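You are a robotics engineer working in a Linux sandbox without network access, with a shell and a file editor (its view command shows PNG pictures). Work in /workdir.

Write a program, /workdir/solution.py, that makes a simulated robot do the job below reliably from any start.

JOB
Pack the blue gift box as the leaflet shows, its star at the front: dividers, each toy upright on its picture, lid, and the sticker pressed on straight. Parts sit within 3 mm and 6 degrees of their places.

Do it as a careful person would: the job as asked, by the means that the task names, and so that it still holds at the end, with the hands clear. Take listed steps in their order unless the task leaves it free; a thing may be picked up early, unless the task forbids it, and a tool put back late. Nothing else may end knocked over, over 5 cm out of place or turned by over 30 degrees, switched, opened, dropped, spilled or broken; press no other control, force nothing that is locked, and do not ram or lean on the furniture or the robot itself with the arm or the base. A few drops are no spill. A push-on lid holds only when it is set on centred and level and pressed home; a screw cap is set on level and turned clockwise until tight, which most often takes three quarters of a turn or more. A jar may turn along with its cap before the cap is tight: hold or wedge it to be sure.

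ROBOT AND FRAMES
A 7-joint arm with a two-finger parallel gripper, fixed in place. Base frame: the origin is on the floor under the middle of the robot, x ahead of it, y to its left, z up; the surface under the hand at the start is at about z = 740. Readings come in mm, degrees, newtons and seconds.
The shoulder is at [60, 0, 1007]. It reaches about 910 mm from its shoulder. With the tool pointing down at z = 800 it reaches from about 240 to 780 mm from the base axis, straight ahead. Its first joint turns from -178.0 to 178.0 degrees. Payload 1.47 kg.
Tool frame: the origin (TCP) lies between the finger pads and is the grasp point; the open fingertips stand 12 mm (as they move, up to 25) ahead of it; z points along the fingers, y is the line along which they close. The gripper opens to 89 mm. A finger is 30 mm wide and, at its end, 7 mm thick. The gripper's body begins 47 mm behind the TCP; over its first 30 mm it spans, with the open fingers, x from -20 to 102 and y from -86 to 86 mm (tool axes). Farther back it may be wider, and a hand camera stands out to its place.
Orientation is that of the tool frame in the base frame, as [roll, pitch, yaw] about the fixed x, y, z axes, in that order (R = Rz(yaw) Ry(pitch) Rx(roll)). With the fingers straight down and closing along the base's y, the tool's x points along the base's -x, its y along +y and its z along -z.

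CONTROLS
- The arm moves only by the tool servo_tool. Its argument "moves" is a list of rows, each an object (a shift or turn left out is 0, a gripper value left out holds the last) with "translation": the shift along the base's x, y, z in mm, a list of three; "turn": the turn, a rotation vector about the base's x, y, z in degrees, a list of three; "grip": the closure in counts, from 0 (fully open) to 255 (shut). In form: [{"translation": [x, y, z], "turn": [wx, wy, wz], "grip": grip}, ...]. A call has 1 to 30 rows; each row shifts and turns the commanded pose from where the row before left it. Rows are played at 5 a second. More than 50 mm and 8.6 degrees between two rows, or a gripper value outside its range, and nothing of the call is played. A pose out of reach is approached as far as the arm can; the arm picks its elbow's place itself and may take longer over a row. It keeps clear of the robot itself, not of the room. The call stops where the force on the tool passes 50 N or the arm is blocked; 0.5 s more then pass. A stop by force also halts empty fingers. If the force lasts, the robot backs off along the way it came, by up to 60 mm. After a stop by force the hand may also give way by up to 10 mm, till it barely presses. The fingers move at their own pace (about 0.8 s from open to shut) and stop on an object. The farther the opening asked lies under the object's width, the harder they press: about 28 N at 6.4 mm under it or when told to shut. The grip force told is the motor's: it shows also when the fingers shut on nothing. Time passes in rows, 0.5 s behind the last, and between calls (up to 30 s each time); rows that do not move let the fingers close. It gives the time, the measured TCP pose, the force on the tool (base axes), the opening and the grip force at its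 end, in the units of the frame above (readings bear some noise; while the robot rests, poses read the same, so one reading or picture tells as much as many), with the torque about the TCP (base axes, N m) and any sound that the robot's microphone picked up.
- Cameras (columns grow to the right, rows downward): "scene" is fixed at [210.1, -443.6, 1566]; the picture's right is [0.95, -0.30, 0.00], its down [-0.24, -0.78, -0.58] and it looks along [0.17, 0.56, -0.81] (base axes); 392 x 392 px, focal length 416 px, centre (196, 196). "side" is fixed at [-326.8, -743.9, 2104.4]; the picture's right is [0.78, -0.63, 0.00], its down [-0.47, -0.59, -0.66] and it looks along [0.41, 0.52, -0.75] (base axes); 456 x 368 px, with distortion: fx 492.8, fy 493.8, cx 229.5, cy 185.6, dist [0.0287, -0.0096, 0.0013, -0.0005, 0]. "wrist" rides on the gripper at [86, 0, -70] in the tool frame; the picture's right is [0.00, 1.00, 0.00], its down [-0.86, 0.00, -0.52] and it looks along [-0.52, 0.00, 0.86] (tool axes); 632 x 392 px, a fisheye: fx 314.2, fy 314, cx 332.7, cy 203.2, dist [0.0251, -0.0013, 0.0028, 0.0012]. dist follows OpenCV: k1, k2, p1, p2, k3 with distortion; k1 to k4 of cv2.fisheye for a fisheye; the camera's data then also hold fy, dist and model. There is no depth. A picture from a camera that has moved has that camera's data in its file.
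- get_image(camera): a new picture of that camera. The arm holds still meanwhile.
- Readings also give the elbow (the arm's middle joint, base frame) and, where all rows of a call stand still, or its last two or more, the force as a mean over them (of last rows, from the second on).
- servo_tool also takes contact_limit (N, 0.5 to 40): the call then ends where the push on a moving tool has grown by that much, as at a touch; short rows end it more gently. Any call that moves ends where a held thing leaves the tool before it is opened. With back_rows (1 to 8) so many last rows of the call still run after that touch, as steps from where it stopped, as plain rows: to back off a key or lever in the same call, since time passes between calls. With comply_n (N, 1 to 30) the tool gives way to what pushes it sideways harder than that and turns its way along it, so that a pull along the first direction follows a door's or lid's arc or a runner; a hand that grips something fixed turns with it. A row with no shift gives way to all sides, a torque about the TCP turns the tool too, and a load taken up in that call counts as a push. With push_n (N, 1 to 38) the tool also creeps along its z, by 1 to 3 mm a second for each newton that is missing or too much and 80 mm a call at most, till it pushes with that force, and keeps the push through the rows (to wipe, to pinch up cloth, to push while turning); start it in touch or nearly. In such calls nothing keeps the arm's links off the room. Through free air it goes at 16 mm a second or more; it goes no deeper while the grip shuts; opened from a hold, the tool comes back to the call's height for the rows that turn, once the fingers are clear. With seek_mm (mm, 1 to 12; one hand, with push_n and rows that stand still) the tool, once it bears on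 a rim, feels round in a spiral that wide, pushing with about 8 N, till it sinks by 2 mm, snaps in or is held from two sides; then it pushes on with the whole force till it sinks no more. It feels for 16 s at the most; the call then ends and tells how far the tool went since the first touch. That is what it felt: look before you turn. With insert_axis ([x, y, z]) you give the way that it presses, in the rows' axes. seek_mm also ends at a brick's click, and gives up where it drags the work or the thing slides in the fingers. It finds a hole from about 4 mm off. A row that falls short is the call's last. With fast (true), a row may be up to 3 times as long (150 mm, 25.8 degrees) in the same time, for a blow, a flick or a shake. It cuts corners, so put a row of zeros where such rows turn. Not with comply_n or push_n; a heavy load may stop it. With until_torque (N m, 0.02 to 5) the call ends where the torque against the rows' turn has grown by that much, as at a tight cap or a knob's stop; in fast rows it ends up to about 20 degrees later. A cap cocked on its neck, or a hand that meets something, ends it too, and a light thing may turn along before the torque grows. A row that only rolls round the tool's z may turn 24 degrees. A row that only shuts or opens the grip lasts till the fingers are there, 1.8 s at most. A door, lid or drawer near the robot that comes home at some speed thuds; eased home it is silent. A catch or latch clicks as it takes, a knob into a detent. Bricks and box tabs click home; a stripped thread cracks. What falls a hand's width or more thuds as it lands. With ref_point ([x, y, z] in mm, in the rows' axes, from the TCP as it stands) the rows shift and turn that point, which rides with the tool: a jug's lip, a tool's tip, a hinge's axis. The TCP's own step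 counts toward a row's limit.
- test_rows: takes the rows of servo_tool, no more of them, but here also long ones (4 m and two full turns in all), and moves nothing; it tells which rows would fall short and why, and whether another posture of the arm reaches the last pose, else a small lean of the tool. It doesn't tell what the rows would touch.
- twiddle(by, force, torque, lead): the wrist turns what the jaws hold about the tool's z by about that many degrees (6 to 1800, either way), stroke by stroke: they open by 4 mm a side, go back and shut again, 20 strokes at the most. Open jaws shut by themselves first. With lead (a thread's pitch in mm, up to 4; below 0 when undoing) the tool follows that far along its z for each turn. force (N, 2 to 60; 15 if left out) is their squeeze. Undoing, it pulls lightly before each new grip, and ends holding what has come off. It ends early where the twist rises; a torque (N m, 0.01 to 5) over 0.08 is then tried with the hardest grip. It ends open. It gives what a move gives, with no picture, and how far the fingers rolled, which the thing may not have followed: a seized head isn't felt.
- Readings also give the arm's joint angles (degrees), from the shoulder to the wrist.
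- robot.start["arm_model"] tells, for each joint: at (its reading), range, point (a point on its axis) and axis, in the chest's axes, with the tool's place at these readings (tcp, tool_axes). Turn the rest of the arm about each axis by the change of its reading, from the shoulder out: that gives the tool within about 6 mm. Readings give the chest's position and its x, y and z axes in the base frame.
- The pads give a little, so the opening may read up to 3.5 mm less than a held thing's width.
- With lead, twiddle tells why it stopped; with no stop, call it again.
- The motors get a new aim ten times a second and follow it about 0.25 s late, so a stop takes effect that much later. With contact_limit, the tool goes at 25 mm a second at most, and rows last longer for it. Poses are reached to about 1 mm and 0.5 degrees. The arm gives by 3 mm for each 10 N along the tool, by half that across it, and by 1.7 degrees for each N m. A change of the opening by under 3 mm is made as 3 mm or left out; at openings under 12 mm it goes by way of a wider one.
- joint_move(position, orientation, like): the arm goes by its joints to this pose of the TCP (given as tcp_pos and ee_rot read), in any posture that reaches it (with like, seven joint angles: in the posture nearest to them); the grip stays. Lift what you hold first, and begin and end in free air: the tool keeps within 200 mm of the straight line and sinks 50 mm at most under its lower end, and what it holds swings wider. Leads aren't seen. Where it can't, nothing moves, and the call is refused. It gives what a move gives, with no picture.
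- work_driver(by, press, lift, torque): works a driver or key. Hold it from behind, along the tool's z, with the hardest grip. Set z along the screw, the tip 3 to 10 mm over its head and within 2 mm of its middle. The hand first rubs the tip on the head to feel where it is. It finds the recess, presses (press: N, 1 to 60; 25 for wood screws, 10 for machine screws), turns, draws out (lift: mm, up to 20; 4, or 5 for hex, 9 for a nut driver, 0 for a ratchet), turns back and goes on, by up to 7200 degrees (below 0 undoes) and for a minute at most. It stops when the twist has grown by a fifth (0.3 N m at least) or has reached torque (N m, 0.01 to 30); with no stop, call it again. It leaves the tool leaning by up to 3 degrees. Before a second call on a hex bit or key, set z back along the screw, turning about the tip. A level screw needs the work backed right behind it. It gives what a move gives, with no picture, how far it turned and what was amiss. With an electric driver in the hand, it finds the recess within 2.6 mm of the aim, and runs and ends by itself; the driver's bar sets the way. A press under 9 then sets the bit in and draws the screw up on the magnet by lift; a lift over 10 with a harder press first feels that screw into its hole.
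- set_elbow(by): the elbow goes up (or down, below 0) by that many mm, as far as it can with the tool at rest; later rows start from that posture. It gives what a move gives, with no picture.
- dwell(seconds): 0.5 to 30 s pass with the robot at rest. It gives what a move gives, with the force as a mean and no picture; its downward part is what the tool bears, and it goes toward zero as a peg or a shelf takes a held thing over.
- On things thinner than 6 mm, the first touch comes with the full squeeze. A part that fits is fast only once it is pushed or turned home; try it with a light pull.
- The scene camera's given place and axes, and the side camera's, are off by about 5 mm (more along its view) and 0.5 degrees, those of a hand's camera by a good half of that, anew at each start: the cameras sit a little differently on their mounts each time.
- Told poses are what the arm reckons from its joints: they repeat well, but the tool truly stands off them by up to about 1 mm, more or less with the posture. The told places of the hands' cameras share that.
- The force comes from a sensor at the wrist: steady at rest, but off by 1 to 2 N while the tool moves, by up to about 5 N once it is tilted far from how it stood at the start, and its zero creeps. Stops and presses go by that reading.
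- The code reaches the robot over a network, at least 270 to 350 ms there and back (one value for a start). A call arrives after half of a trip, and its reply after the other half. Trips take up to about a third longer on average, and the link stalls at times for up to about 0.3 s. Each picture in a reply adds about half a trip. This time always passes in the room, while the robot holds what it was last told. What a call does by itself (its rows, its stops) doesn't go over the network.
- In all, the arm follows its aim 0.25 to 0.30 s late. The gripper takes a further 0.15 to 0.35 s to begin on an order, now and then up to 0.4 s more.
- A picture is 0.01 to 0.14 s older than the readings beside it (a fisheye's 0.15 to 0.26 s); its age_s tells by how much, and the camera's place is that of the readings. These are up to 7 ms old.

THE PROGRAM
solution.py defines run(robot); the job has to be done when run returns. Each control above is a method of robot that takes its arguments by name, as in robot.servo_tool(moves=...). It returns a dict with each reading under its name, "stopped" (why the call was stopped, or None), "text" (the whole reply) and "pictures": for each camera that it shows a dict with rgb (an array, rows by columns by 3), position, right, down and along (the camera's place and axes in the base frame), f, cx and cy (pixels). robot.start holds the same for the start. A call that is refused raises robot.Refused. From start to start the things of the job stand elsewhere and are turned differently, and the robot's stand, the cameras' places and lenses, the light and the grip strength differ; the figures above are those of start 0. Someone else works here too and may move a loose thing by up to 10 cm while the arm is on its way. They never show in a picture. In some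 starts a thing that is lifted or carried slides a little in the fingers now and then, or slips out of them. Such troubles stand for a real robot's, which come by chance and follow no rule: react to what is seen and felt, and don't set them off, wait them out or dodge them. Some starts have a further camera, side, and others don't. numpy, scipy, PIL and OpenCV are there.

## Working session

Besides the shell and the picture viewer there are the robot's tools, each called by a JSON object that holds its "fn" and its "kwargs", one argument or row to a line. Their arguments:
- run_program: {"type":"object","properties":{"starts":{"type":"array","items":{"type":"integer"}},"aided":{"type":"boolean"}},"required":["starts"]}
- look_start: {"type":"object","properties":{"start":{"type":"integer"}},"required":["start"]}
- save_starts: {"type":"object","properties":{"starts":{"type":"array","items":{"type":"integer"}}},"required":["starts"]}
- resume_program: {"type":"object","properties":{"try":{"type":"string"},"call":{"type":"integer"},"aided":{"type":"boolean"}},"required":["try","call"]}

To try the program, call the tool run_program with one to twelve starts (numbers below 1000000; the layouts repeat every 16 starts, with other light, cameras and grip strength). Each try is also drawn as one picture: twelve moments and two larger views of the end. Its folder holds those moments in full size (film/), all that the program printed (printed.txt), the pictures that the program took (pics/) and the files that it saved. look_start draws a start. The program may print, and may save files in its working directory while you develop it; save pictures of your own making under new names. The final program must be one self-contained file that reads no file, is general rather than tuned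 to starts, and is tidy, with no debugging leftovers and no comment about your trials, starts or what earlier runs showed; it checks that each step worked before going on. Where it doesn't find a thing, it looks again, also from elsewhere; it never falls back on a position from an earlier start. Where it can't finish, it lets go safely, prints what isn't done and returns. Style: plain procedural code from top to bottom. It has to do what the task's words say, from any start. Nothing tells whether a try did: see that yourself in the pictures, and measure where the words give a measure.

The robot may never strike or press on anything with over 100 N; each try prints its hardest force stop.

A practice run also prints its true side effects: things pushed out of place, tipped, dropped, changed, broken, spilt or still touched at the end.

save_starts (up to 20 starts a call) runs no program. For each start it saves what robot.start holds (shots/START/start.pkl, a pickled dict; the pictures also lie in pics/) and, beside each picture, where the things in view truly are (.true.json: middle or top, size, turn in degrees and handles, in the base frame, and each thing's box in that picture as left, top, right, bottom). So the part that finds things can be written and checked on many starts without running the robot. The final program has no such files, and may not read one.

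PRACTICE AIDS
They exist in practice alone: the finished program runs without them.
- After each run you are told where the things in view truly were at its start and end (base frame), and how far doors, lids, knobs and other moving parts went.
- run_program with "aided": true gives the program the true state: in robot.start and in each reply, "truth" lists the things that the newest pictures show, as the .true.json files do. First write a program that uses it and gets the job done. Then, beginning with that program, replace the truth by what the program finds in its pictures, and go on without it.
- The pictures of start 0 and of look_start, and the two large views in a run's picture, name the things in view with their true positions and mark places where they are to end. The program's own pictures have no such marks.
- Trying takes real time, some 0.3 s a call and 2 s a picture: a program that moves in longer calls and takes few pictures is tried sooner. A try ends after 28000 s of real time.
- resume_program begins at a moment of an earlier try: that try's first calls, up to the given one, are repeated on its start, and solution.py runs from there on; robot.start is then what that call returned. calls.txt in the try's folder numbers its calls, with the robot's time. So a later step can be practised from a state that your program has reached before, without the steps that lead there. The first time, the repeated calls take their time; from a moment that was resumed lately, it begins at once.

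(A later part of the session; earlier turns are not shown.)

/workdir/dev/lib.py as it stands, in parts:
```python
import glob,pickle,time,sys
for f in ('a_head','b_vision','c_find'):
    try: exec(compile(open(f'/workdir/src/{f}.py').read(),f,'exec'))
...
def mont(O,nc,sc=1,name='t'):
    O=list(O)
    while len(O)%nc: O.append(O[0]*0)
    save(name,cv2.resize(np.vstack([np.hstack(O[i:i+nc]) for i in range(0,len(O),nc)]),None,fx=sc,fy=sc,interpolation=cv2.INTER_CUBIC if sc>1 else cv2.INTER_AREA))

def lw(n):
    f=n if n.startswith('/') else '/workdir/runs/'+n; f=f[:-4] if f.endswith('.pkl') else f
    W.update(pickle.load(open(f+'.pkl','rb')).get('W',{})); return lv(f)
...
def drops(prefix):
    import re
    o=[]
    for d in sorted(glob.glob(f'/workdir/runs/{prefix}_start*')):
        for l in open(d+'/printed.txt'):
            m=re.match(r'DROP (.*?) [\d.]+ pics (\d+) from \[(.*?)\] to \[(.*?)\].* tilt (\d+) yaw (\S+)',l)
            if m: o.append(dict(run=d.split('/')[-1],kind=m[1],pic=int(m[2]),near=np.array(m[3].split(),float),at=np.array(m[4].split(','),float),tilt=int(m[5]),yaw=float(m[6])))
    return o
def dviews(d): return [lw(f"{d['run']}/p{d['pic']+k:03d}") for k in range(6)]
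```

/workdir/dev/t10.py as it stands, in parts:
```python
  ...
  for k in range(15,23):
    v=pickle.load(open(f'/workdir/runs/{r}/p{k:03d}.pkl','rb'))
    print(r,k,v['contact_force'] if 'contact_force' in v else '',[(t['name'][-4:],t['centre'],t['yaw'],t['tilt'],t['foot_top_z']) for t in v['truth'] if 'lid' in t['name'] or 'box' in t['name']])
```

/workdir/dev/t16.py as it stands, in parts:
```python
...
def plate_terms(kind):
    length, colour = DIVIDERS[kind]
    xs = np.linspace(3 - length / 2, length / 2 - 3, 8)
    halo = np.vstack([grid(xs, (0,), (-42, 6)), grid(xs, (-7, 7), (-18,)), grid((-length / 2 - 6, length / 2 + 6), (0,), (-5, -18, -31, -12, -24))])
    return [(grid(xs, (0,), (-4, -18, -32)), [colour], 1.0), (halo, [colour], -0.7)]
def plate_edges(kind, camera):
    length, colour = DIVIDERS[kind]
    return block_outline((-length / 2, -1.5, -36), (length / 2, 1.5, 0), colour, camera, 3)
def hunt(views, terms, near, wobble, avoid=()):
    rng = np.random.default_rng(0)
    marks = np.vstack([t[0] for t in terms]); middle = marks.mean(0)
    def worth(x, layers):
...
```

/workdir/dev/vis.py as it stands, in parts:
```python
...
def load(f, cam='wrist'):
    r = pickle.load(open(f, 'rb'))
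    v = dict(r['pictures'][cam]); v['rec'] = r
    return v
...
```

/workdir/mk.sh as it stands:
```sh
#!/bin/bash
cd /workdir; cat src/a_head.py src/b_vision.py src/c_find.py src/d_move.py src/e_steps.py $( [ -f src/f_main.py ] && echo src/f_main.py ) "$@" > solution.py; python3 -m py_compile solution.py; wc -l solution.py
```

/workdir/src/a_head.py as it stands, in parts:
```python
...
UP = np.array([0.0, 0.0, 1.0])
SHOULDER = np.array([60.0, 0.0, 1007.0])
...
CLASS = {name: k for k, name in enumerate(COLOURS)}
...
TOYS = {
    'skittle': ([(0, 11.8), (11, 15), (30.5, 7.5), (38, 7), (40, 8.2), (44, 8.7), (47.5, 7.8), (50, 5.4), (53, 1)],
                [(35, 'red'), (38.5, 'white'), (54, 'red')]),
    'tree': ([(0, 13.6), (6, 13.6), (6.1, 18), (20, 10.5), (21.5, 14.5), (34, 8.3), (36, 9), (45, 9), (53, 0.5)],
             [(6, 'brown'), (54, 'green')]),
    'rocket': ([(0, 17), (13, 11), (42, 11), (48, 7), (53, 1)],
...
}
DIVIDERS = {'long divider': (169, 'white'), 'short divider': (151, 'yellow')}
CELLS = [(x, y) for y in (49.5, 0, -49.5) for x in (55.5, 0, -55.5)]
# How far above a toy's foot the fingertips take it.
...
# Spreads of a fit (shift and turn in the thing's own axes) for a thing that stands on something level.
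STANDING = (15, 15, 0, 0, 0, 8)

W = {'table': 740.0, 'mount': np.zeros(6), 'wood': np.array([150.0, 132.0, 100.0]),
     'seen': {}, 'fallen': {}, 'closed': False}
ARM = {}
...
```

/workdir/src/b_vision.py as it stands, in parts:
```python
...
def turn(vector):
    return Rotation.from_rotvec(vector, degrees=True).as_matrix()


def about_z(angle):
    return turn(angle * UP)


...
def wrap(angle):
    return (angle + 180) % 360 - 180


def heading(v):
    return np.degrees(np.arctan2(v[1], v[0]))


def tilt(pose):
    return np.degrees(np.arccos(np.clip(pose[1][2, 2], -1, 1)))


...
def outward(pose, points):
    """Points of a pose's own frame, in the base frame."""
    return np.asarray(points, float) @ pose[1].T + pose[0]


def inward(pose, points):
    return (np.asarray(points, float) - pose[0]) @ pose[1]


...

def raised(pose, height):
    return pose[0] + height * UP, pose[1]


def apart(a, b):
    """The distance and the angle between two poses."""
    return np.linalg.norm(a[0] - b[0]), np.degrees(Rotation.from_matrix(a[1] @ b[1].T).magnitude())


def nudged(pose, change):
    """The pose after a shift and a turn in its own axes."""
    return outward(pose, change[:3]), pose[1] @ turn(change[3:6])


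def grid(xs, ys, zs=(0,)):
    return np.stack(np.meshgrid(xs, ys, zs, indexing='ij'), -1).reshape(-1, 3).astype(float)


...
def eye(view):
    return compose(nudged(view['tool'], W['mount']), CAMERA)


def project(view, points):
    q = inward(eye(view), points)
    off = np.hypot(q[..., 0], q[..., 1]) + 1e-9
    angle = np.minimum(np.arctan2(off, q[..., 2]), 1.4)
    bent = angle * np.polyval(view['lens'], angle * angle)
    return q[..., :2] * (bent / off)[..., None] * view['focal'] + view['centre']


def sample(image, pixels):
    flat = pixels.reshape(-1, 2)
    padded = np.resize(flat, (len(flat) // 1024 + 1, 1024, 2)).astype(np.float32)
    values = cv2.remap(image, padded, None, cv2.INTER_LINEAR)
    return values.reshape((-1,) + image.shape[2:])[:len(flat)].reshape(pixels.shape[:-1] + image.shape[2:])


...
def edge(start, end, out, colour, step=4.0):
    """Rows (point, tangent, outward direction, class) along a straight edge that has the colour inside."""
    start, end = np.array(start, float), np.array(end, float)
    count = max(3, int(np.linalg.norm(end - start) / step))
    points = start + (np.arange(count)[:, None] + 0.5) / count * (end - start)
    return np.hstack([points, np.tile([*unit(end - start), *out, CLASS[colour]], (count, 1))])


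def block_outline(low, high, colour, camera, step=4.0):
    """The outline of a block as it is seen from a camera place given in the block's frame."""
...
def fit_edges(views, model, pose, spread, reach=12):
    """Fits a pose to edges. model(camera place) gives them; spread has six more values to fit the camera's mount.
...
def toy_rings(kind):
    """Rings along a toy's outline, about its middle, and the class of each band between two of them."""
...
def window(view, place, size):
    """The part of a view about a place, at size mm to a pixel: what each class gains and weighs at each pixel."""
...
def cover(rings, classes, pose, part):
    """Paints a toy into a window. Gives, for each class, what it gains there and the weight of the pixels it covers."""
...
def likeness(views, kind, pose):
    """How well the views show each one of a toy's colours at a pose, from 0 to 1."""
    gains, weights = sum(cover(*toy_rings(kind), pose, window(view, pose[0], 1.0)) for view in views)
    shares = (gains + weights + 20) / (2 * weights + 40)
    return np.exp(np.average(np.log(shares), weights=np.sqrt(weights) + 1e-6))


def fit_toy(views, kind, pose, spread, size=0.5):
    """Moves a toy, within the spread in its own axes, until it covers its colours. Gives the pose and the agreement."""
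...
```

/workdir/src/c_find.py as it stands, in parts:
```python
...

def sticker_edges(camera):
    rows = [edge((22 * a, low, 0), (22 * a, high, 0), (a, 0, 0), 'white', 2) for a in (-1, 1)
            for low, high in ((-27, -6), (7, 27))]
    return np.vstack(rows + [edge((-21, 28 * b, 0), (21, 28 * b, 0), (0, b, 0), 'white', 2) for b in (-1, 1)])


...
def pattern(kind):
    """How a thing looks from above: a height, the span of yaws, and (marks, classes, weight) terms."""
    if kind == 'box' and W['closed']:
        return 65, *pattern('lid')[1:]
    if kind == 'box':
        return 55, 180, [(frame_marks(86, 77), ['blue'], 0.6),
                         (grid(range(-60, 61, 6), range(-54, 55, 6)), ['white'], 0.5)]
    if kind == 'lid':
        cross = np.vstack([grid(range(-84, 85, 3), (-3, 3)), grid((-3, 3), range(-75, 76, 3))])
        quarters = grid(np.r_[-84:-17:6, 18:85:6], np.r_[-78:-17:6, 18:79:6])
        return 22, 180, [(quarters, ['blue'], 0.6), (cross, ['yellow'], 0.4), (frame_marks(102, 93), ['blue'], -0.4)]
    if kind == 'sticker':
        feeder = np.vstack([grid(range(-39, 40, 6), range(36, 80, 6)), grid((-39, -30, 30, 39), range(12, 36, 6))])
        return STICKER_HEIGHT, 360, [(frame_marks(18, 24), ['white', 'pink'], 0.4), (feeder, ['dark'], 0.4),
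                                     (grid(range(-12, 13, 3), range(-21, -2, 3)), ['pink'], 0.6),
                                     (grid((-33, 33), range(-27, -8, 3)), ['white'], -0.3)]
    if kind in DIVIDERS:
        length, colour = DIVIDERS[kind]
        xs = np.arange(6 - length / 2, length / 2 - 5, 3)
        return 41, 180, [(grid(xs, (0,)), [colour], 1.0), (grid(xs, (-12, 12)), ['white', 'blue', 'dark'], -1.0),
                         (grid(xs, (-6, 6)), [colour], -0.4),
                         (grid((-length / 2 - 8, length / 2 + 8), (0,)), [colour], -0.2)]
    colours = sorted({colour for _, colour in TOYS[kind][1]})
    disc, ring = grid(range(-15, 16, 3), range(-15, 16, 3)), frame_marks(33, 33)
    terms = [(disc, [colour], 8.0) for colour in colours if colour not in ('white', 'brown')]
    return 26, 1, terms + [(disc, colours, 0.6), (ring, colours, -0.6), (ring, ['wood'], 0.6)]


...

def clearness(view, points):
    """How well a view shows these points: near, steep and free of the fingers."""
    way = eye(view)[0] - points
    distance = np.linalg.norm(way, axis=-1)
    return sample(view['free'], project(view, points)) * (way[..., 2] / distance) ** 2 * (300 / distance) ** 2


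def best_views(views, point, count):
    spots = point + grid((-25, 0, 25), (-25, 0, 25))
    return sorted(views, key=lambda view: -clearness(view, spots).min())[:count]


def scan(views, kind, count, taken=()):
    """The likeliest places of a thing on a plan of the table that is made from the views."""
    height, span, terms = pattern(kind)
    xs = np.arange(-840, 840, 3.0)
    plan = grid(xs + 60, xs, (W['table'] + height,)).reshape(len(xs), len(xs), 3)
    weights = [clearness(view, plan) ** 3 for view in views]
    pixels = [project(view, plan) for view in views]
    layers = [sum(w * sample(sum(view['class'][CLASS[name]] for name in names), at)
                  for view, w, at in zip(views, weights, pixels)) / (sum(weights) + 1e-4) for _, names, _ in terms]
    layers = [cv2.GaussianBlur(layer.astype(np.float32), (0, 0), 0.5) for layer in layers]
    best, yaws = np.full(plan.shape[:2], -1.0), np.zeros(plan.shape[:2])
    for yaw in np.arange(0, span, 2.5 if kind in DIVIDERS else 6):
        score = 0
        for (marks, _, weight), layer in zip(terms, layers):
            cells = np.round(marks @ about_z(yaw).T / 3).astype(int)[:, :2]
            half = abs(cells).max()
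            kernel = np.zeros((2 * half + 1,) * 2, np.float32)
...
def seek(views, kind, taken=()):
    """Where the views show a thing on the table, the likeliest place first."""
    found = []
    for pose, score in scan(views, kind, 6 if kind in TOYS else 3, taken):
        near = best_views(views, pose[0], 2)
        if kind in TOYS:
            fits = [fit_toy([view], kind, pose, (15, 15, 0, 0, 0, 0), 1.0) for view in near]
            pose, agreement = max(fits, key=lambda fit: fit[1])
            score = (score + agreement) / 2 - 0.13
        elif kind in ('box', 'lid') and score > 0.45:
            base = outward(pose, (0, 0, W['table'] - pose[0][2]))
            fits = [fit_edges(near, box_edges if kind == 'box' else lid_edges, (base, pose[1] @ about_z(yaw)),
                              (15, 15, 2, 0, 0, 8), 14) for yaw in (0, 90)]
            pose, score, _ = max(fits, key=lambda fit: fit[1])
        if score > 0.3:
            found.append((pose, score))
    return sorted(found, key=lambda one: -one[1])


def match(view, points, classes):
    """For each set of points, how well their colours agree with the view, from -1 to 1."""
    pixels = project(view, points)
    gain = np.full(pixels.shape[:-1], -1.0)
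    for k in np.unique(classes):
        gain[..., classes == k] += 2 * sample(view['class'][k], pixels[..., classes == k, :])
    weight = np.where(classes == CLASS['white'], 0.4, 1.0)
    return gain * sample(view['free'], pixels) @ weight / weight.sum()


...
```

View /workdir/start0/pics/000_scene.png

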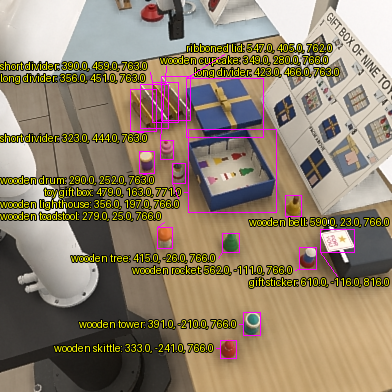

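```bash
cd /workdir; python3 - <<'E'
import pickle,numpy as np
r=pickle.load(open('shots/0/start.pkl','rb'))
m=r['arm_model']
print(m)
E
cat dev/k1.py | head -50; grep -E "^ #" runs/034_start0/log.txt | tail -42 | awk 'NR%3==0' | cut -c1-170; cat dev/x3.py
```

```text
{'at': [44.99, 0.2, 1.03, 99.27, 0.01, 80.53, -134.03], 'range': [[-175.0, 175.0], [-116.0, 118.0], [-175.0, 175.0], [-3.0, 181.0], [-175.0, 175.0], [-95.0, 178.0], [-175.0, 175.0]], 'point': [[60.0, 0.0, 0.0], [60.0, 0.0, 0.0], [60.7, 0.7, 293.0], [97.2, 38.5, 292.8], [340.6, 290.8, 312.9], [340.6, 290.8, 312.9], [393.4, 345.4, 215.9]], 'axis': [[0.0, 0.0, 1.0], [-0.707, 0.7073, 0.0], [0.0025, 0.0025, 1.0], [-0.7195, 0.6945, 0.0001], [0.685, 0.7097, -0.1646], [-0.7195, 0.6945, 0.0002], [-0.0001, 0.0001, -1.0]], 'slides': [False, False, False, False, False, False, False], 'tcp': [393.4, 345.5, 66.1], 'tool_axes': [[-1.0, -0.0007, 0.0001], [-0.0007, 1.0, 0.0001], [-0.0001, 0.0001, -1.0]]}
exec(open('/workdir/common_x.py').read())
M = pickle.load(open('/workdir/shots/0/start.pkl', 'rb'))['arm_model']
print(fk(M, [45, 43, -7, 84, 6, 52, -53])[:2])
for th in (30, 45, 55, 65):
  for (p, h) in (([590, -114, 816], -6), ([458, -120, 816], 15), ([420, 110, 808], 1), ([383, 213, 808], 2)):
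    for side in (1, -1):
        R = pinch(h, th, side); P = np.array(p) - 24 * R[:, 2]
        q, e, pts = ik(M, P, R, [azi(P), 0, 0, 130, 0, -20, -90 * side])
        print(th, p, side, q.round(), round(e, 1), pts[3].round(), pts[5].round())
 #111 260s move<lift [460.9, -361.0, 854.0] F [0.0, -0.2, 0.1] w 39.9 q [-69, 68, 35, 45, 5, 112, -132]
 #114 268s swing<travel [470.8, -350.0, 929.9] F [-0.2, -0.3, -0.1] w 39.9 q [-41, 15, 0, 103, 0, 61, 49]
 #117 273s move [471.0, -367.2, 828.5] F [0.1, -0.1, -0.1] w 39.9 q [-56, 57, 5, 57, 22, 101, 35]
 #120 282s move [470.2, -366.8, 767.9] F [0.1, -0.2, 0.7] w 39.9 q [-55, 62, 4, 57, 21, 96, 32] STOP 3: the force on the tool changed by
 #123 289s move [470.3, -348.9, 914.5] F [-0.2, -0.1, 0.1] w 39.9 q [-37, 15, -2, 105, 1, 58, 49]
 #126 294s move [469.9, -368.7, 825.2] F [0.5, -0.5, 1.0] w 39.9 q [-57, 75, 6, 29, 27, 119, 40]
 #129 304s  [471.9, -370.9, 779.6] F [-1.5, 1.6, 3.7] w 39.9 q [-57, 82, 8, 23, 24, 117, 40]
 #132 309s move<travel [470.2, -349.9, 914.1] F [-0.1, -0.1, -0.3] w 39.9 q [-35, 16, -5, 105, 1, 58, 48]
 #135 314s  [468.4, -366.1, 864.5] F [0.0, -0.3, 0.1] w 39.9 q [-59, 76, 15, 23, 22, 124, 45]
 #138 326s  [462.2, -360.6, 792.1] F [0.1, -0.1, 0.1] w 39.9 q [-66, 84, 41, 27, 0, 118, 47]
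 #141 332s move<travel [469.5, -349.7, 914.8] F [-0.2, -0.1, -0.1] w 39.9 q [-78, 20, 42, 105, -15, 60, 60]
 #144 337s  [467.7, -366.3, 868.3] F [-0.1, 0.0, -0.1] w 39.9 q [-64, 78, 39, 23, 1, 124, 51]
 #147 344s move [463.0, -360.5, 835.1] F [0.2, 0.0, 0.2] w 39.9 q [-63, 85, 44, 17, -1, 126, 51]
 #150 350s move [469.6, -351.0, 914.1] F [-0.3, -0.1, -0.2] w 39.9 q [-80, 21, 45, 105, -17, 60, 61]


def run(robot):
    note(robot.start)
    spot = np.array([470.0, -350.0, 740.0])
    for opening, yaw, lean, pitch in [(20, 0, 0, 0)] + [(20, 0, a, 0) for a in (-25, -35, -45, -55, -63)] + [(46, 0, a, 0) for a in (-20, -35, -50)] + [(40, -90, 0, a) for a in (-35, -45, -55)] + [(40, 90, 0, a) for a in (45, 55, 65, 72)]:
        open_to(robot, opening)
        y = easy_yaw(spot, yaw) if lean else yaw
        axes = pointing(y, pitch)
        if lean:
            axes = turn([-lean, 0, 0]) @ axes
        travel(robot, tips_at(spot + 150 * UP, pointing(y), opening))
        move(robot, tips_at(spot + 110 * UP, axes, opening))
        move(robot, tips_at(spot + 70 * UP, axes, opening))
        r0 = robot.dwell(seconds=0.5)
        move(robot, tips_at(spot - 5 * UP, axes, opening), 2, contact_limit=4)
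        h = outward(ARM['pose'], (0, 0, tip_reach(opening)))[2] - 740
        r1 = robot.servo_tool(moves=[{'translation': [0, 0, -0.5]}] * 4 + [{}] * 3)
        F = np.subtract(r1['contact_force'], r0['contact_force']); T = np.subtract(r1['wrist_torque'], r0['wrist_torque'])
        print(opening, lean, pitch, 'z', ARM['pose'][1][:, 2].round(2).tolist(), 'h %.1f' % h, 'F', F, 'arm', np.array([-T[1], T[0]]) / F[2] * 1000, 'q', [int(a) for a in r1['joint angles']])
        note(r1)
        lift(robot, 90)
        move(robot, tips_at(spot + 150 * UP, pointing(y), opening))
```

```bash
cd /workdir/dev; cat > t17.py <<'E'
from lib import *
O=[]
for d in sorted(glob.glob('/workdir/runs/03[123]_start*'))[:16]:
    V=[lw(d+f'/p{k:03d}') for k in range(12)]
    lw(d+'/p012'); box=W['seen']['box']; b=heading(box[0]-SHOULDER)
    xs=np.arange(330,-200,-2.0); ys=np.arange(380,-380,-2.0)
    plan=outward((box[0],about_z(b)),grid(xs,ys)).reshape(len(xs),len(ys),3)
    w=[clearness(v,plan)**3 for v in V]
    im=sum(a[...,None]*sample(v['rgb'],project(v,plan)) for a,v in zip(w,V))/(sum(w)+1e-9)[...,None]
    im=np.clip(im,0,255).astype(np.uint8).copy()
    cv2.line(im,(0,90),(380,90),(255,0,0),1)
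    cv2.putText(im,f"{int(d[-3:])%16} r{np.hypot(*(box[0]-SHOULDER)[:2]):.0f}",(3,14),0,.5,(255,255,0),1); O.append(im)
mont(O,4,0.85)
E
python3 t17.py
```

```text
(no output)
```

View /workdir/v/t.png

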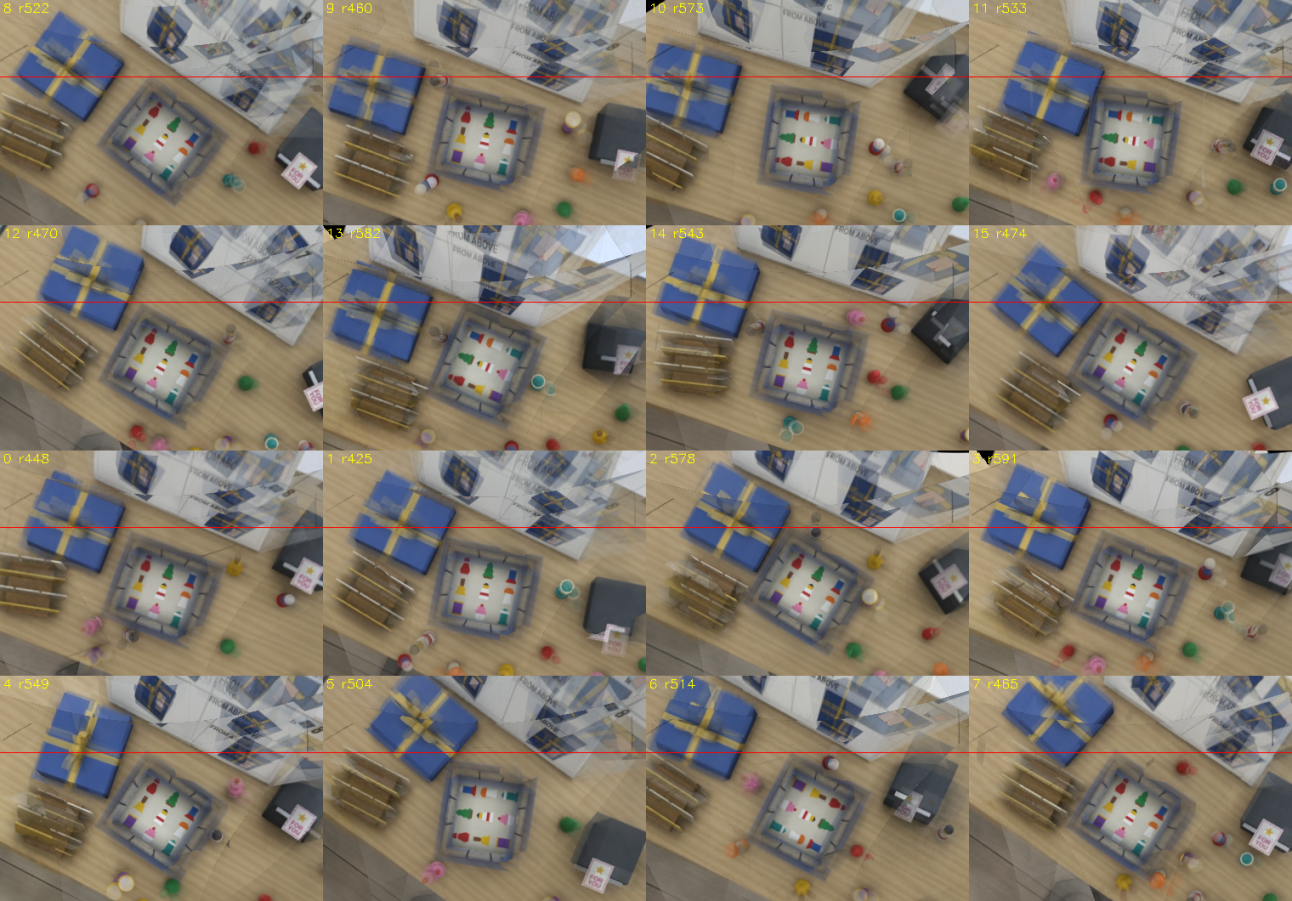

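```bash
cd /workdir/dev; cat > t18.py <<'E'
from lib import *
import lib
old=pattern
def pattern(kind):
    xs = range(-200, 201, 6)
    return 0, 360, [(grid(xs, range(6, 90, 6)), ['white', 'blue'], 0.6), (grid(xs, (3, 6, 9)), ['white'], 0.4), (grid(xs, (-6, -9, -12)), ['wood'], 0.6), (grid((-225, 225), (0, 6)), ['wood'], 0.2)]
lib.pattern=pattern
O=[]
for d in sorted(glob.glob('/workdir/runs/03[123]_start*'))[:16]:
    V=[lw(d+f'/p{k:03d}') for k in range(6)]
    lw(d+'/p012'); box=W['seen']['box']
    (P,s),=scan(V,'leaflet',1)
    print(d[-3:],round(s,2),inward(P,box[0]),wrap(heading(P[1][:,1])-heading(box[0]-SHOULDER)).round())
    v=max(V,key=lambda v:clearness(v,P[0][None])[0]); im=v['raw'].copy()
    for lean,c in ((0.2,(255,0,0)),(0.35,(0,255,0))):
        for x in (-200,0,200):
            cv2.polylines(im,[np.int32(project(v,outward(P,[(x,lean*z,z) for z in range(0,301,20)])))],False,c,2)
    cv2.polylines(im,[np.int32(project(v,outward(P,[(x,0,0) for x in range(-200,201,20)])))],False,(255,0,255),2)
    O.append(im)
mont(O,4,0.5)
E
python3 t18.py
```

```text
200 1.52 [  -7.39 -154.93    0.  ] -32.0
201 1.6 [  27.21 -167.55    0.  ] -20.0
202 1.53 [ 103.97 -162.44    0.  ] -20.0
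203 1.6 [ -12.   -171.16    0.  ] -19.0
204 1.67 [ -25.9  -204.97    0.  ] -33.0
205 1.44 [-201.19 -511.55    0.  ] -109.0
206 1.49 [  68.19 -206.94    0.  ] -22.0
207 1.65 [   8.19 -145.01    0.  ] -30.0
208 1.55 [  17.08 -179.16    0.  ] -21.0
209 1.64 [  35.12 -161.35    0.  ] -26.0
210 1.43 [ 178.57 -539.4     0.  ] -119.0
211 1.38 [ 153.33 -528.63    0.  ] -117.0
212 1.48 [  39.37 -183.57    0.  ] -30.0
213 1.55 [-312.85 -389.03    0.  ] -36.0
214 1.49 [ 121.7  -189.97    0.  ] -27.0
215 1.64 [  21.47 -222.04    0.  ] -35.0
```

View /workdir/v/t.png

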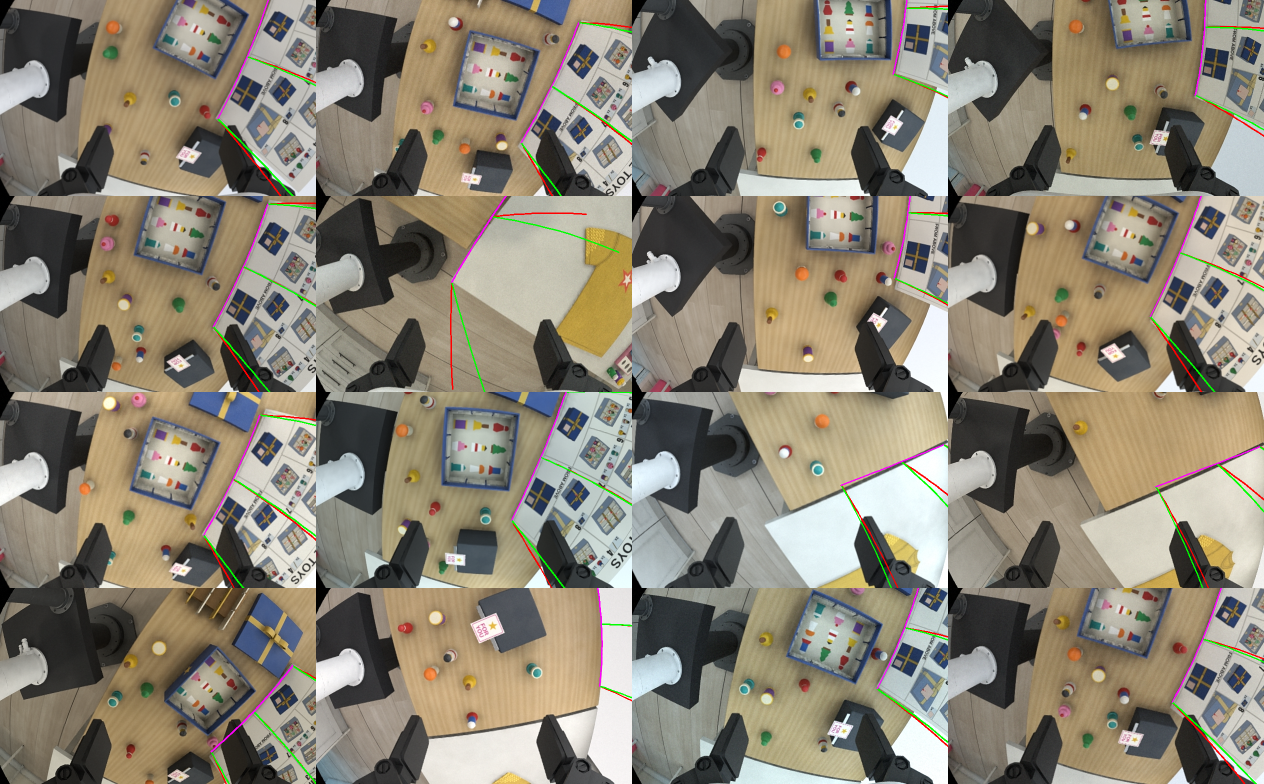

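```bash
cd /workdir/dev; python3 - <<'E'
s=open('t18.py').read()
a=s.index("    return 0, 360"); b=s.index("lib.pattern=")
s=s[:a]+"""    sheet = grid(xs, range(6, 120, 6))
    return 0, 360, [(sheet, ['white', 'blue'], 0.6), (sheet, ['blue'], 5.0), (grid(xs, (3, 6, 9)), ['white'], 0.6), (grid(xs, (-6, -9, -12)), ['wood'], 0.6)]
"""+s[b:]
s=s.replace("(P,s),=scan(V,'leaflet',1)","(P,s),=scan(V+[lw(d+f'/p{k:03d}') for k in range(6,12)],'leaflet',1)")
open('t18.py','w').write(s)
E
python3 t18.py
```

```text
200 2.09 [ -13.39 -151.93   -0.3 ] -32.0
201 2.09 [   6.21 -164.55    0.1 ] -20.0
202 2.09 [ 109.99 -155.75    0.3 ] -20.0
203 2.19 [  -1.08 -165.36    0.  ] -19.0
204 2.25 [ -34.9  -204.97    0.1 ] -33.0
205 1.98 [  89.03 -134.05   -0.8 ] -19.0
206 2.06 [  89.37 -205.83   -0.2 ] -22.0
207 2.17 [   2.19 -145.01    0.3 ] -30.0
208 2.05 [  80.15 -168.7    -0.6 ] -27.0
209 2.15 [  32.12 -161.35   -0.8 ] -26.0
210 2.04 [  28.33 -189.18    0.1 ] -29.0
211 2.07 [  20.14 -167.06   -0.8 ] -27.0
212 2.09 [  64.79 -182.23    0.1 ] -30.0
213 2.18 [  80.15 -194.03    0.1 ] -36.0
214 2.04 [ 185.96 -174.49   -0.2 ] -33.0
215 2.22 [  18.47 -228.04    0.6 ] -35.0
```

```bash
cd /workdir; rm -rf src_bak3; cp -r src src_bak3; python3 - <<'E'
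import re
def sub(f, a, b, n=1):
    s=open(f).read(); assert s.count(a)>=1, (f,a); open(f,'w').write(s.replace(a,b) if n==0 else s.replace(a,b,n))
A,B,C,D,Es,F=[f'src/{n}.py' for n in ('a_head','b_vision','c_find','d_move','e_steps','f_main')]
sub(A,"""DIVIDERS = {'long divider': (169, 'white'), 'short divider': (151, 'yellow')}
""","""# Dividers: length, colour, and place in the box (x, y, yaw).
DIVIDERS = {'back divider': (169, 'white', (0, 24.75, 0)), 'front divider': (169, 'white', (0, -24.75, 0)),
            'right divider': (151, 'yellow', (27.75, 0, 90)), 'left divider': (151, 'yellow', (-27.75, 0, 90))}
""")
sub(A,"""STANDING = (15, 15, 0, 0, 0, 8)
""","""STANDING = (15, 15, 0, 0, 0, 8)
# How far the hand can pitch before more than its fingertips touch the table.
PITCHES = (-55, 47)
""")
sub(A,"""def raised(pose, height):""","""def turned(pose, vector):
    return pose[0], pose[1] @ turn(vector)


def raised(pose, height):""")
sub(C,"length, colour = DIVIDERS[kind]\n    end","length, colour, _ = DIVIDERS[kind]\n    end")
sub(C,"length, colour = DIVIDERS[kind]\n        xs","length, colour, _ = DIVIDERS[kind]\n        xs")
sub(C,"""def sticker_edges(camera):""","""def plate_edges(kind, camera):
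    length, colour, _ = DIVIDERS[kind]
    return block_outline((-length / 2, -1.5, -36), (length / 2, 1.5, 0), colour, camera, 3)


def sticker_edges(camera):""")
sub(C,"""    if kind in DIVIDERS:
        length""","""    if kind == 'leaflet':
        xs = range(-200, 201, 6)
        sheet = grid(xs, range(-124, -10, 6))
        return 0, 360, [(sheet, ['white', 'blue'], 0.6), (sheet, ['blue'], 2.5), (grid(xs, (-127, -124, -121)), ['white'], 0.6),
                        (grid(xs, (-142, -139, -136)), ['wood'], 0.6), (grid((-220, 220), (-130, -124)), ['wood'], 0.3)]
    if kind in DIVIDERS:
        length""")
sub(C,"""def match(view, points, classes):""",'''def any_toy_pose(views, kind, place):
    """The best fit of a toy, at any height and tilt, about the first view's line of sight to a place; and its score."""
    rings, classes = toy_rings(kind)
    camera = eye(views[0])[0]
    leans = [about_z(yaw) @ turn([0, lean, 0]) for lean, step in ((0, 360), (45, 45), (90, 30), (135, 45), (180, 360))
             for yaw in range(0, 360, step)]
    starts = []
    for height in (14, 32, 50, 70, 95):
        spot = place + (camera - place) * (W['table'] + height - place[2]) / (camera[2] - place[2])
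        parts = [window(view, spot, 2.0) for view in views]
        poses = [(spot + shift * axes[:, 2], axes) for axes in leans for shift in (-7, 7)]
        starts += [(pose, sum(cover(rings[:, ::2], classes, pose, part)[0].sum() for part in parts)) for pose in poses]
    fits = [fit_toy(views, kind, pose, (20, 20, 20, 40, 40, 0), 1.5) for pose, _ in ranked(starts)[:4]]
    pose, agreement = fit_toy(views, kind, ranked(fits)[0][0], (20, 20, 20, 40, 40, 0), 0.7)
    return pose, (agreement + likeness(views, kind, pose)) / 2


def hunt(views, terms, near, wobble, others):
    """The poses about a place that put marks on their colours, by a random search that keeps off the other places."""
    random = np.random.default_rng(0)
    middle = terms[0][0].mean(0)

    def worth(x):
        axes = Rotation.from_euler('xyz', x[:, 3:], True).as_matrix()
        score = -sum(1.0 * (np.linalg.norm(x[:, :3] - other, axis=1) < 12) for other in others)
        for (marks, _, weight), layer in zip(terms, layers):
            points = x[:, None, :3] + (marks - middle) @ axes.transpose(0, 2, 1)
            score += weight * np.mean([sample(one, project(view, points)) for view, one in zip(views, layer)], (0, 2))
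            score -= 0.02 * (weight > 0) * np.maximum(W['table'] - points[..., 2].min(1), 0)
        return score

    x = np.append(near[:2], [W['table'] + 50, 0, 0, 0]) + random.uniform(-1, 1, (12000, 6)) * [100, 100, 48, wobble, 50, 90]
    for blur, keep, rounds in ((6, 500, 48), (3, 200, 100), (1.5, 60, 80)):
        layers = [[cv2.GaussianBlur(share(view, names) * view['free'] + 0.4 * (1 - view['free']), (0, 0), blur)
                   for view in views] for _, names, _ in terms]
        x = x[np.argsort(-worth(x))[:keep]]
        scores = worth(x)
        for _ in range(rounds):
            tried = x + random.normal(0, blur, x.shape) * [1, 1, 1, 3, 0.7, 0.7] * random.uniform(0.3, 1.6, (keep, 1))
            gained = worth(tried)
            x[gained > scores], scores = tried[gained > scores], np.maximum(gained, scores)
    found = []
    for one, score in ranked(zip(x, scores)):
        axes = Rotation.from_euler('xyz', one[3:], True).as_matrix()
        pose = one[:3] - axes @ middle, axes
        if all(np.greater(apart(pose, other), (6, 15)).any() for other, _ in found):
            found.append((pose, score))
    return found[:4]


def slot_contrast(views, kind, pose):
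    """How much more the faces show slots where a divider at this pose has them than at its other edge."""
    def shown(view, heights):
        slots = grid((-pitch, pitch), (0,), heights)[:, None]
        inside, beside = (np.log(sample(view['rgb'], project(view, outward(pose, slots + grid(xs, (0,))))) + 10)
                          for xs in (np.linspace(-1.5, 1.5, 5), (-6, 6)))
        return np.linalg.norm(inside - beside.mean(1, keepdims=True), axis=-1).max(1).mean()

    pitch, sign = (24.75, -1) if DIVIDERS[kind][2][2] else (27.75, 1)
    return sign * np.mean([shown(view, (-5, -8, -11)) - shown(view, (-25, -28, -31)) for view in views])


def any_divider_pose(views, kind, place):
    length, colour, _ = DIVIDERS[kind]
    xs = np.linspace(3 - length / 2, length / 2 - 3, 8)
    halo = np.vstack([grid(xs, (0,), (-42, 6)), grid(xs, (-7, 7), (-18,)),
                      grid((-length / 2 - 6, length / 2 + 6), (0,), range(-30, -5, 6))])
    terms = [(grid(xs, (0,), (-4, -18, -32)), [colour], 1.0), (halo, [colour], -0.7)]
    others = [outward(pose, (0, 0, -18)) for name, pose in W['seen'].items() if name in DIVIDERS and name != kind]
    fits = []
    for pose, score in hunt(views, terms, place, 90, others):
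        pose, agreement, _ = fit_edges(views, partial(plate_edges, kind), pose, (8, 8, 8, 15, 8, 8), 8)
        contrast = slot_contrast(views, kind, pose)
        fits.append((pose if contrast > 0 else other_edge(pose), (score + agreement + min(abs(contrast), 0.3)) / 2.3))
    return ranked(fits)[0]


def other_edge(divider):
    return nudged(divider, np.array([0, 0, -36, 180, 0, 0]))


def any_lid_pose(views, place):
    terms = [(marks[::5] + 22 * UP, names, weight) for marks, names, weight in pattern('lid')[2]]
    return ranked(fit_edges(views, lid_edges, turned(pose, yaw * UP), (10, 10, 15, 8, 8, 8), 14)[:2]
                  for pose, _ in hunt(views, terms, place, 50, ()) for yaw in (0, 90))[0]


def any_pose(views, kind, place):
    """The pose of a thing that may lie or lean in any way near a place, and its score."""
    views = best_views(views, place, 3)
    if kind == 'lid':
        return any_lid_pose(views, place)
    return any_toy_pose(views, kind, place) if kind in TOYS else any_divider_pose(views, kind, place)


def match(view, points, classes):''')
sub(C,"""def clearness(view, points):""",'''def ranked(found):
    """Pairs of something and its score, the best first."""
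    return sorted(found, key=lambda one: -one[1])


def share(view, names):
    """How likely each pixel is to have one of these colours."""
    return sum(view['class'][CLASS[name]] for name in names)


def clearness(view, points):''')
sub(C,"""sample(sum(view['class'][CLASS[name]] for name in names), at)
                  for view, w, at in zip(views, weights, pixels)) / (sum(weights) + 1e-4) for _, names, _ in terms]""","""sample(share(view, names), at) for view, w, at in zip(views, weights, pixels))
              / (sum(weights) + 1e-4) for _, names, _ in terms]""")
sub(C,"return sorted(found, key=lambda one: -one[1])\n\n\ndef any_toy","return ranked(found)\n\n\ndef any_toy")
E
cd dev; cat > t19.py <<'E'
from lib import *
for d in sorted(glob.glob('/workdir/runs/03[123]_start*'))[:16]:
    V=[lw(d+f'/p{k:03d}') for k in range(12)]
    lw(d+'/p012'); box=W['seen']['box']
    (P,s),=scan(V,'leaflet',1); print(d[-3:],round(s,2),inward(P,box[0])[:2].round(),wrap(heading(P[1][:,1])-heading(box[0]-SHOULDER)).round(),end=' | ')
print()
for d in drops('032'):
    V=dviews(d); kind={'long divider':'back divider','short divider':'left divider'}[d['kind']]; t=time.time()
    av=[np.array(t_['centre']) for v in V for t_ in v['rec']['truth'] if d['kind'] in t_['name'] and np.linalg.norm(t_['centre'] - d['at']) > 13]
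    if av: W['seen']['front divider']=(av[0]+18*UP,np.eye(3))
    P,s=any_pose(V[3:6],kind,d['near'])
    print(d['run'][-3:],d['kind'][:5],d['tilt'],f'{s:.2f}',outward(P,(0,0,-18))-d['at'],f'tilt {tilt(P):.0f} slope {np.degrees(np.arcsin(abs(P[1][2,0]))):.0f} slots {slot_contrast(V[3:6],kind,P):.2f} {time.time()-t:.1f}s',flush=True)
E
python3 t19.py
```

```text
Traceback (most recent call last):
  File "<stdin>", line 15, in <module>
  File "<stdin>", line 3, in sub
AssertionError: ('src/a_head.py', 'def raised(pose, height):')
Traceback (most recent call last):
  File "/workdir/dev/t19.py", line 5, in <module>
    (P,s),=scan(V,'leaflet',1); print(d[-3:],round(s,2),inward(P,box[0])[:2].round(),wrap(heading(P[1][:,1])-heading(box[0]-SHOULDER)).round(),end=' | ')
           ~~~~^^^^^^^^^^^^^^^
  File "c_find", line 91, in scan
  File "c_find", line 69, in pattern
KeyError: 'leaflet'
```

```bash
cd /workdir; tail -5 src/a_head.py; head -5 src/b_vision.py; d=$(ls -td /tmp/bash_jobs.*/* | sed -n 2p); ls $d
```

```text
def require(fine, trouble):
    if not fine:
        raise Trouble(trouble)


# ---------------------------------------------------------------- geometry

def turn(vector):
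__pycache__
common_x.py
dev
ex1.py
ex2.py
ex3.py
ex4.py
ex5.py
ex6.py
ex7.py
mk.sh
mont.py
pics
runs
shots
solution.py
src
src_bak1
src_bak2
src_bak3
start0
truth_tab.py
v
```

```bash
cd /workdir; cat > dev/ed.py <<'E'
import glob
def sub(a, b, files='/workdir/src/*.py'):
    hits=[f for f in sorted(glob.glob(files)) for _ in range(open(f).read().count(a))]
    if len(hits)!=1: print('!! FAILED', len(hits), repr(a[:70])); return
    s=open(hits[0]).read(); open(hits[0],'w').write(s.replace(a,b))
def redef(name, text):
    """replace a top-level function (text '' removes it)"""
    import re
    for f in sorted(glob.glob('/workdir/src/*.py')):
        s=open(f).read(); m=re.search(r'^def %s\(.*?(?=^\S|\Z)'%name, s.replace('\ndef %s('%name,'\ndef %s('%name), re.S|re.M)
        i=s.find('\ndef %s('%name)
        if i<0: continue
        m=re.search(r'\n\n\n(?=\S)', s[i+1:]); j=i+1+m.start() if m else len(s.rstrip('\n'))
        s=s[:i+1]+text.strip('\n')+s[j:] if text else s[:i-2]+s[j:]
        open(f,'w').write(s); return
    print('!! NO DEF', name)
E
cat > src/c_loose.py <<'E'


# ---------------------------------------------------------------- things that lie or lean in any way

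def any_toy_pose(views, kind, place):
    """The best fit of a toy about the first view's line of sight to a place, and its score."""
    rings, classes = toy_rings(kind)
    camera = eye(views[0])[0]
    leans = [about_z(yaw) @ turn([0, lean, 0]) for lean, step in ((0, 360), (45, 45), (90, 30), (135, 45), (180, 360))
             for yaw in range(0, 360, step)]
    starts = []
    for height in (14, 32, 50, 70, 95):
        spot = place + (camera - place) * (W['table'] + height - place[2]) / (camera[2] - place[2])
        parts = [window(view, spot, 2.0) for view in views]
        poses = [(spot + shift * axes[:, 2], axes) for axes in leans for shift in (-7, 7)]
        starts += [(pose, sum(cover(rings[:, ::2], classes, pose, part)[0].sum() for part in parts)) for pose in poses]
    fits = [fit_toy(views, kind, pose, (20, 20, 20, 40, 40, 0), 1.5) for pose, _ in ranked(starts)[:4]]
    pose, agreement = fit_toy(views, kind, ranked(fits)[0][0], (20, 20, 20, 40, 40, 0), 0.7)
    return pose, (agreement + likeness(views, kind, pose)) / 2


def hunt(views, terms, near, wobble, others):
    """The poses about a place that put marks on their colours, by a random search that keeps off the other places."""
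    random = np.random.default_rng(0)
    middle = terms[0][0].mean(0)

    def worth(x):
        axes = Rotation.from_euler('xyz', x[:, 3:], True).as_matrix()
        score = -sum(1.0 * (np.linalg.norm(x[:, :3] - other, axis=1) < 12) for other in others)
        for (marks, _, weight), layer in zip(terms, layers):
            points = x[:, None, :3] + (marks - middle) @ axes.transpose(0, 2, 1)
            score += weight * np.mean([sample(one, project(view, points)) for view, one in zip(views, layer)], (0, 2))
            score -= 0.02 * (weight > 0) * np.maximum(W['table'] - points[..., 2].min(1), 0)
        return score

    x = random.uniform(-1, 1, (12000, 6)) * [100, 100, 48, wobble, 50, 90] + [*near[:2], W['table'] + 50, 0, 0, 0]
    for blur, keep, rounds in ((6, 500, 48), (3, 200, 100), (1.5, 60, 80)):
        layers = [[cv2.GaussianBlur(share(view, names) * view['free'] + 0.4 * (1 - view['free']), (0, 0), blur)
                   for view in views] for _, names, _ in terms]
        x = x[np.argsort(-worth(x))[:keep]]
        scores = worth(x)
        for _ in range(rounds):
            tried = x + random.normal(0, blur, x.shape) * [1, 1, 1, 3, 0.7, 0.7] * random.uniform(0.3, 1.6, (keep, 1))
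            gained = worth(tried)
            x[gained > scores], scores = tried[gained > scores], np.maximum(gained, scores)
    found = []
    for one, score in ranked(zip(x, scores)):
        axes = Rotation.from_euler('xyz', one[3:], True).as_matrix()
        pose = one[:3] - axes @ middle, axes
        if all(np.greater(apart(pose, other), (6, 15)).any() for other, _ in found):
            found.append((pose, score))
    return found[:4]


def other_edge(divider):
    return nudged(divider, np.array([0, 0, -36, 180, 0, 0]))


def slot_contrast(views, kind, pose):
    """How much more the faces show slots where a divider at this pose has them than at its other edge."""
    def shown(view, heights):
        slots = grid((-aside, aside), (0,), heights)[:, None]
        inside, beside = (np.log(sample(view['rgb'], project(view, outward(pose, slots + grid(xs, (0,))))) + 10)
                          for xs in (np.linspace(-1.5, 1.5, 5), (-6, 6)))
        return np.linalg.norm(inside - beside.mean(1, keepdims=True), axis=-1).max(1).mean()

    aside, sign = (27.75, 1) if DIVIDERS[kind][0] > 160 else (24.75, -1)
    return sign * np.mean([shown(view, (-5, -8, -11)) - shown(view, (-25, -28, -31)) for view in views])


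def any_divider_pose(views, kind, place):
    length, colour, _ = DIVIDERS[kind]
    xs = np.linspace(3 - length / 2, length / 2 - 3, 8)
    halo = np.vstack([grid(xs, (0,), (-42, 6)), grid(xs, (-7, 7), (-18,)),
                      grid((-length / 2 - 6, length / 2 + 6), (0,), range(-30, -5, 6))])
    terms = [(grid(xs, (0,), (-4, -18, -32)), [colour], 1.0), (halo, [colour], -0.7)]
    others = [outward(pose, (0, 0, -18)) for name, pose in W['seen'].items() if name in DIVIDERS and name != kind]
    fits = []
    for pose, score in hunt(views, terms, place, 90, others):
        pose, agreement, _ = fit_edges(views, partial(plate_edges, kind), pose, (8, 8, 8, 15, 8, 8), 8)
        contrast = slot_contrast(views, kind, pose)
        fits.append((pose if contrast > 0 else other_edge(pose), (score + agreement + min(abs(contrast), 0.3)) / 2.3))
    return ranked(fits)[0]


def any_lid_pose(views, place):
    terms = [(marks[::5] + 22 * UP, names, weight) for marks, names, weight in pattern('lid')[2]]
    return ranked(fit_edges(views, lid_edges, turned(pose, yaw * UP), (10, 10, 15, 8, 8, 8), 14)[:2]
                  for pose, _ in hunt(views, terms, place, 50, ()) for yaw in (0, 90))[0]


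def any_pose(views, kind, place):
    """The likeliest pose of a toy, a divider or the lid near a place, and its score."""
    views = best_views(views, place, 3)
    if kind == 'lid':
        return any_lid_pose(views, place)
    return any_toy_pose(views, kind, place) if kind in TOYS else any_divider_pose(views, kind, place)
E
sed -i 's#src/c_find.py#src/c_find.py src/c_loose.py#' mk.sh; sed -i "s/'c_find'):/'c_find','c_loose'):/" dev/lib.py
cd dev; python3 - <<'E'
from ed import *
sub("def raised(pose, height):","""def turned(pose, vector):
    return pose[0], pose[1] @ turn(vector)


def raised(pose, height):""")
sub("length, colour = DIVIDERS[kind]\n    end","length, colour, _ = DIVIDERS[kind]\n    end")
sub("length, colour = DIVIDERS[kind]\n        xs","length, colour, _ = DIVIDERS[kind]\n        xs")
sub("""def sticker_edges(camera):""","""def plate_edges(kind, camera):
    length, colour, _ = DIVIDERS[kind]
    return block_outline((-length / 2, -1.5, -36), (length / 2, 1.5, 0), colour, camera, 3)


def sticker_edges(camera):""")
sub("""    if kind in DIVIDERS:
        length""","""    if kind == 'leaflet':
        xs = range(-200, 201, 6)
        sheet, foot, table = (grid(xs, ys) for ys in (range(-124, -10, 6), (-127, -124, -121), (-142, -139, -136)))
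        return 0, 360, [(sheet, ['white', 'blue'], 0.6), (sheet, ['blue'], 2.5), (foot, ['white'], 0.6),
                        (table, ['wood'], 0.6), (grid((-220, 220), (-130, -124)), ['wood'], 0.3)]
    if kind in DIVIDERS:
        length""")
sub("""def clearness(view, points):""",'''def ranked(found):
    """Pairs of something and its score, the best first."""
    return sorted(found, key=lambda one: -one[1])


def share(view, names):
    """How likely each pixel is to have one of these colours."""
    return sum(view['class'][CLASS[name]] for name in names)


def clearness(view, points):''')
sub("""sample(sum(view['class'][CLASS[name]] for name in names), at)
                  for view, w, at in zip(views, weights, pixels)) / (sum(weights) + 1e-4) for _, names, _ in terms]""","""sample(share(view, names), at) for view, w, at in zip(views, weights, pixels))
              / (sum(weights) + 1e-4) for _, names, _ in terms]""")
sub("return sorted(found, key=lambda one: -one[1])\n\n\ndef match","return ranked(found)\n\n\ndef match")
E
python3 t19.py
```

```text
200 2.04 [ -19. -284.] -32.0 | 201 2.11 [   9. -294.] -20.0 | 202 1.63 [229. 158.] -104.0 | 203 2.1 [  -6. -299.] -19.0 | 204 2.21 [ -20. -334.] -33.0 | 205 1.81 [  29. -260.] -19.0 | 206 1.59 [ 118. -276.] -34.0 | 207 2.11 [  14. -274.] -30.0 | 208 2.02 [  88. -304.] -27.0 | 209 2.1 [  47. -290.] -26.0 | 210 1.65 [ 181. -671.] -119.0 | 211 1.58 [ 160. -660.] -117.0 | 212 1.94 [  39. -305.] -30.0 | 213 2.04 [  98. -323.] -36.0 | 214 1.97 [  86. -319.] -27.0 | 215 2.18 [  18. -351.] -35.0 | 
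206 long  64 0.74 [-0.18 -0.2   1.17] tilt 62 slope 18 slots 1.66 1.1s
206 long  60 0.61 [-0.27 -0.62  1.03] tilt 60 slope 26 slots 1.49 1.1s
206 short 85 0.81 [-0.62 -1.14  0.9 ] tilt 81 slope 9 slots 1.70 1.0s
206 short 59 0.82 [-0.57 -0.55  1.2 ] tilt 59 slope 41 slots 1.10 1.1s
207 long  46 0.74 [1.02 0.69 0.44] tilt 46 slope 0 slots 1.56 1.2s
207 long  47 0.67 [-0.07  0.52 -0.34] tilt 47 slope 0 slots 0.81 1.1s
207 short 14 0.84 [0.1  0.77 1.26] tilt 14 slope 14 slots 0.43 1.1s
207 short 23 0.75 [0.89 0.96 1.06] tilt 22 slope 22 slots 0.56 1.1s
208 long  0 0.37 [-119.96   75.93  -24.85] tilt 105 slope 0 slots 0.00 1.1s
208 long  0 0.65 [-1.39 -0.26 -0.23] tilt 0 slope 0 slots 0.55 1.1s
208 short 93 0.80 [-1.18 -1.25  1.15] tilt 96 slope 9 slots 1.35 1.1s
208 short 107 0.62 [-1.2  -0.68  0.53] tilt 106 slope 11 slots 1.47 1.0s
209 long  58 0.71 [ 0.1  -0.04 -0.64] tilt 58 slope 18 slots 0.99 1.1s
209 short 98 0.81 [ 0.37 -0.34  0.47] tilt 101 slope 15 slots 1.38 1.1s
209 short 81 0.83 [ 0.84 -0.46 -0.67] tilt 82 slope 10 slots 1.55 1.1s
210 short 90 0.80 [-0.55 -0.09  0.84] tilt 90 slope 0 slots 1.40 1.0s
211 long  38 0.53 [ 19.5  -78.15 -28.26] tilt 88 slope 3 slots 0.43 1.1s
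211 long  0 0.26 [-111.18  -47.11   43.32] tilt 74 slope 50 slots 0.02 1.1s
211 short 1 0.82 [-0.07 -0.27 -0.49] tilt 1 slope 0 slots 0.31 1.0s
211 short 90 0.59 [-0.01 -0.35  0.86] tilt 92 slope 0 slots 2.37 1.1s
```

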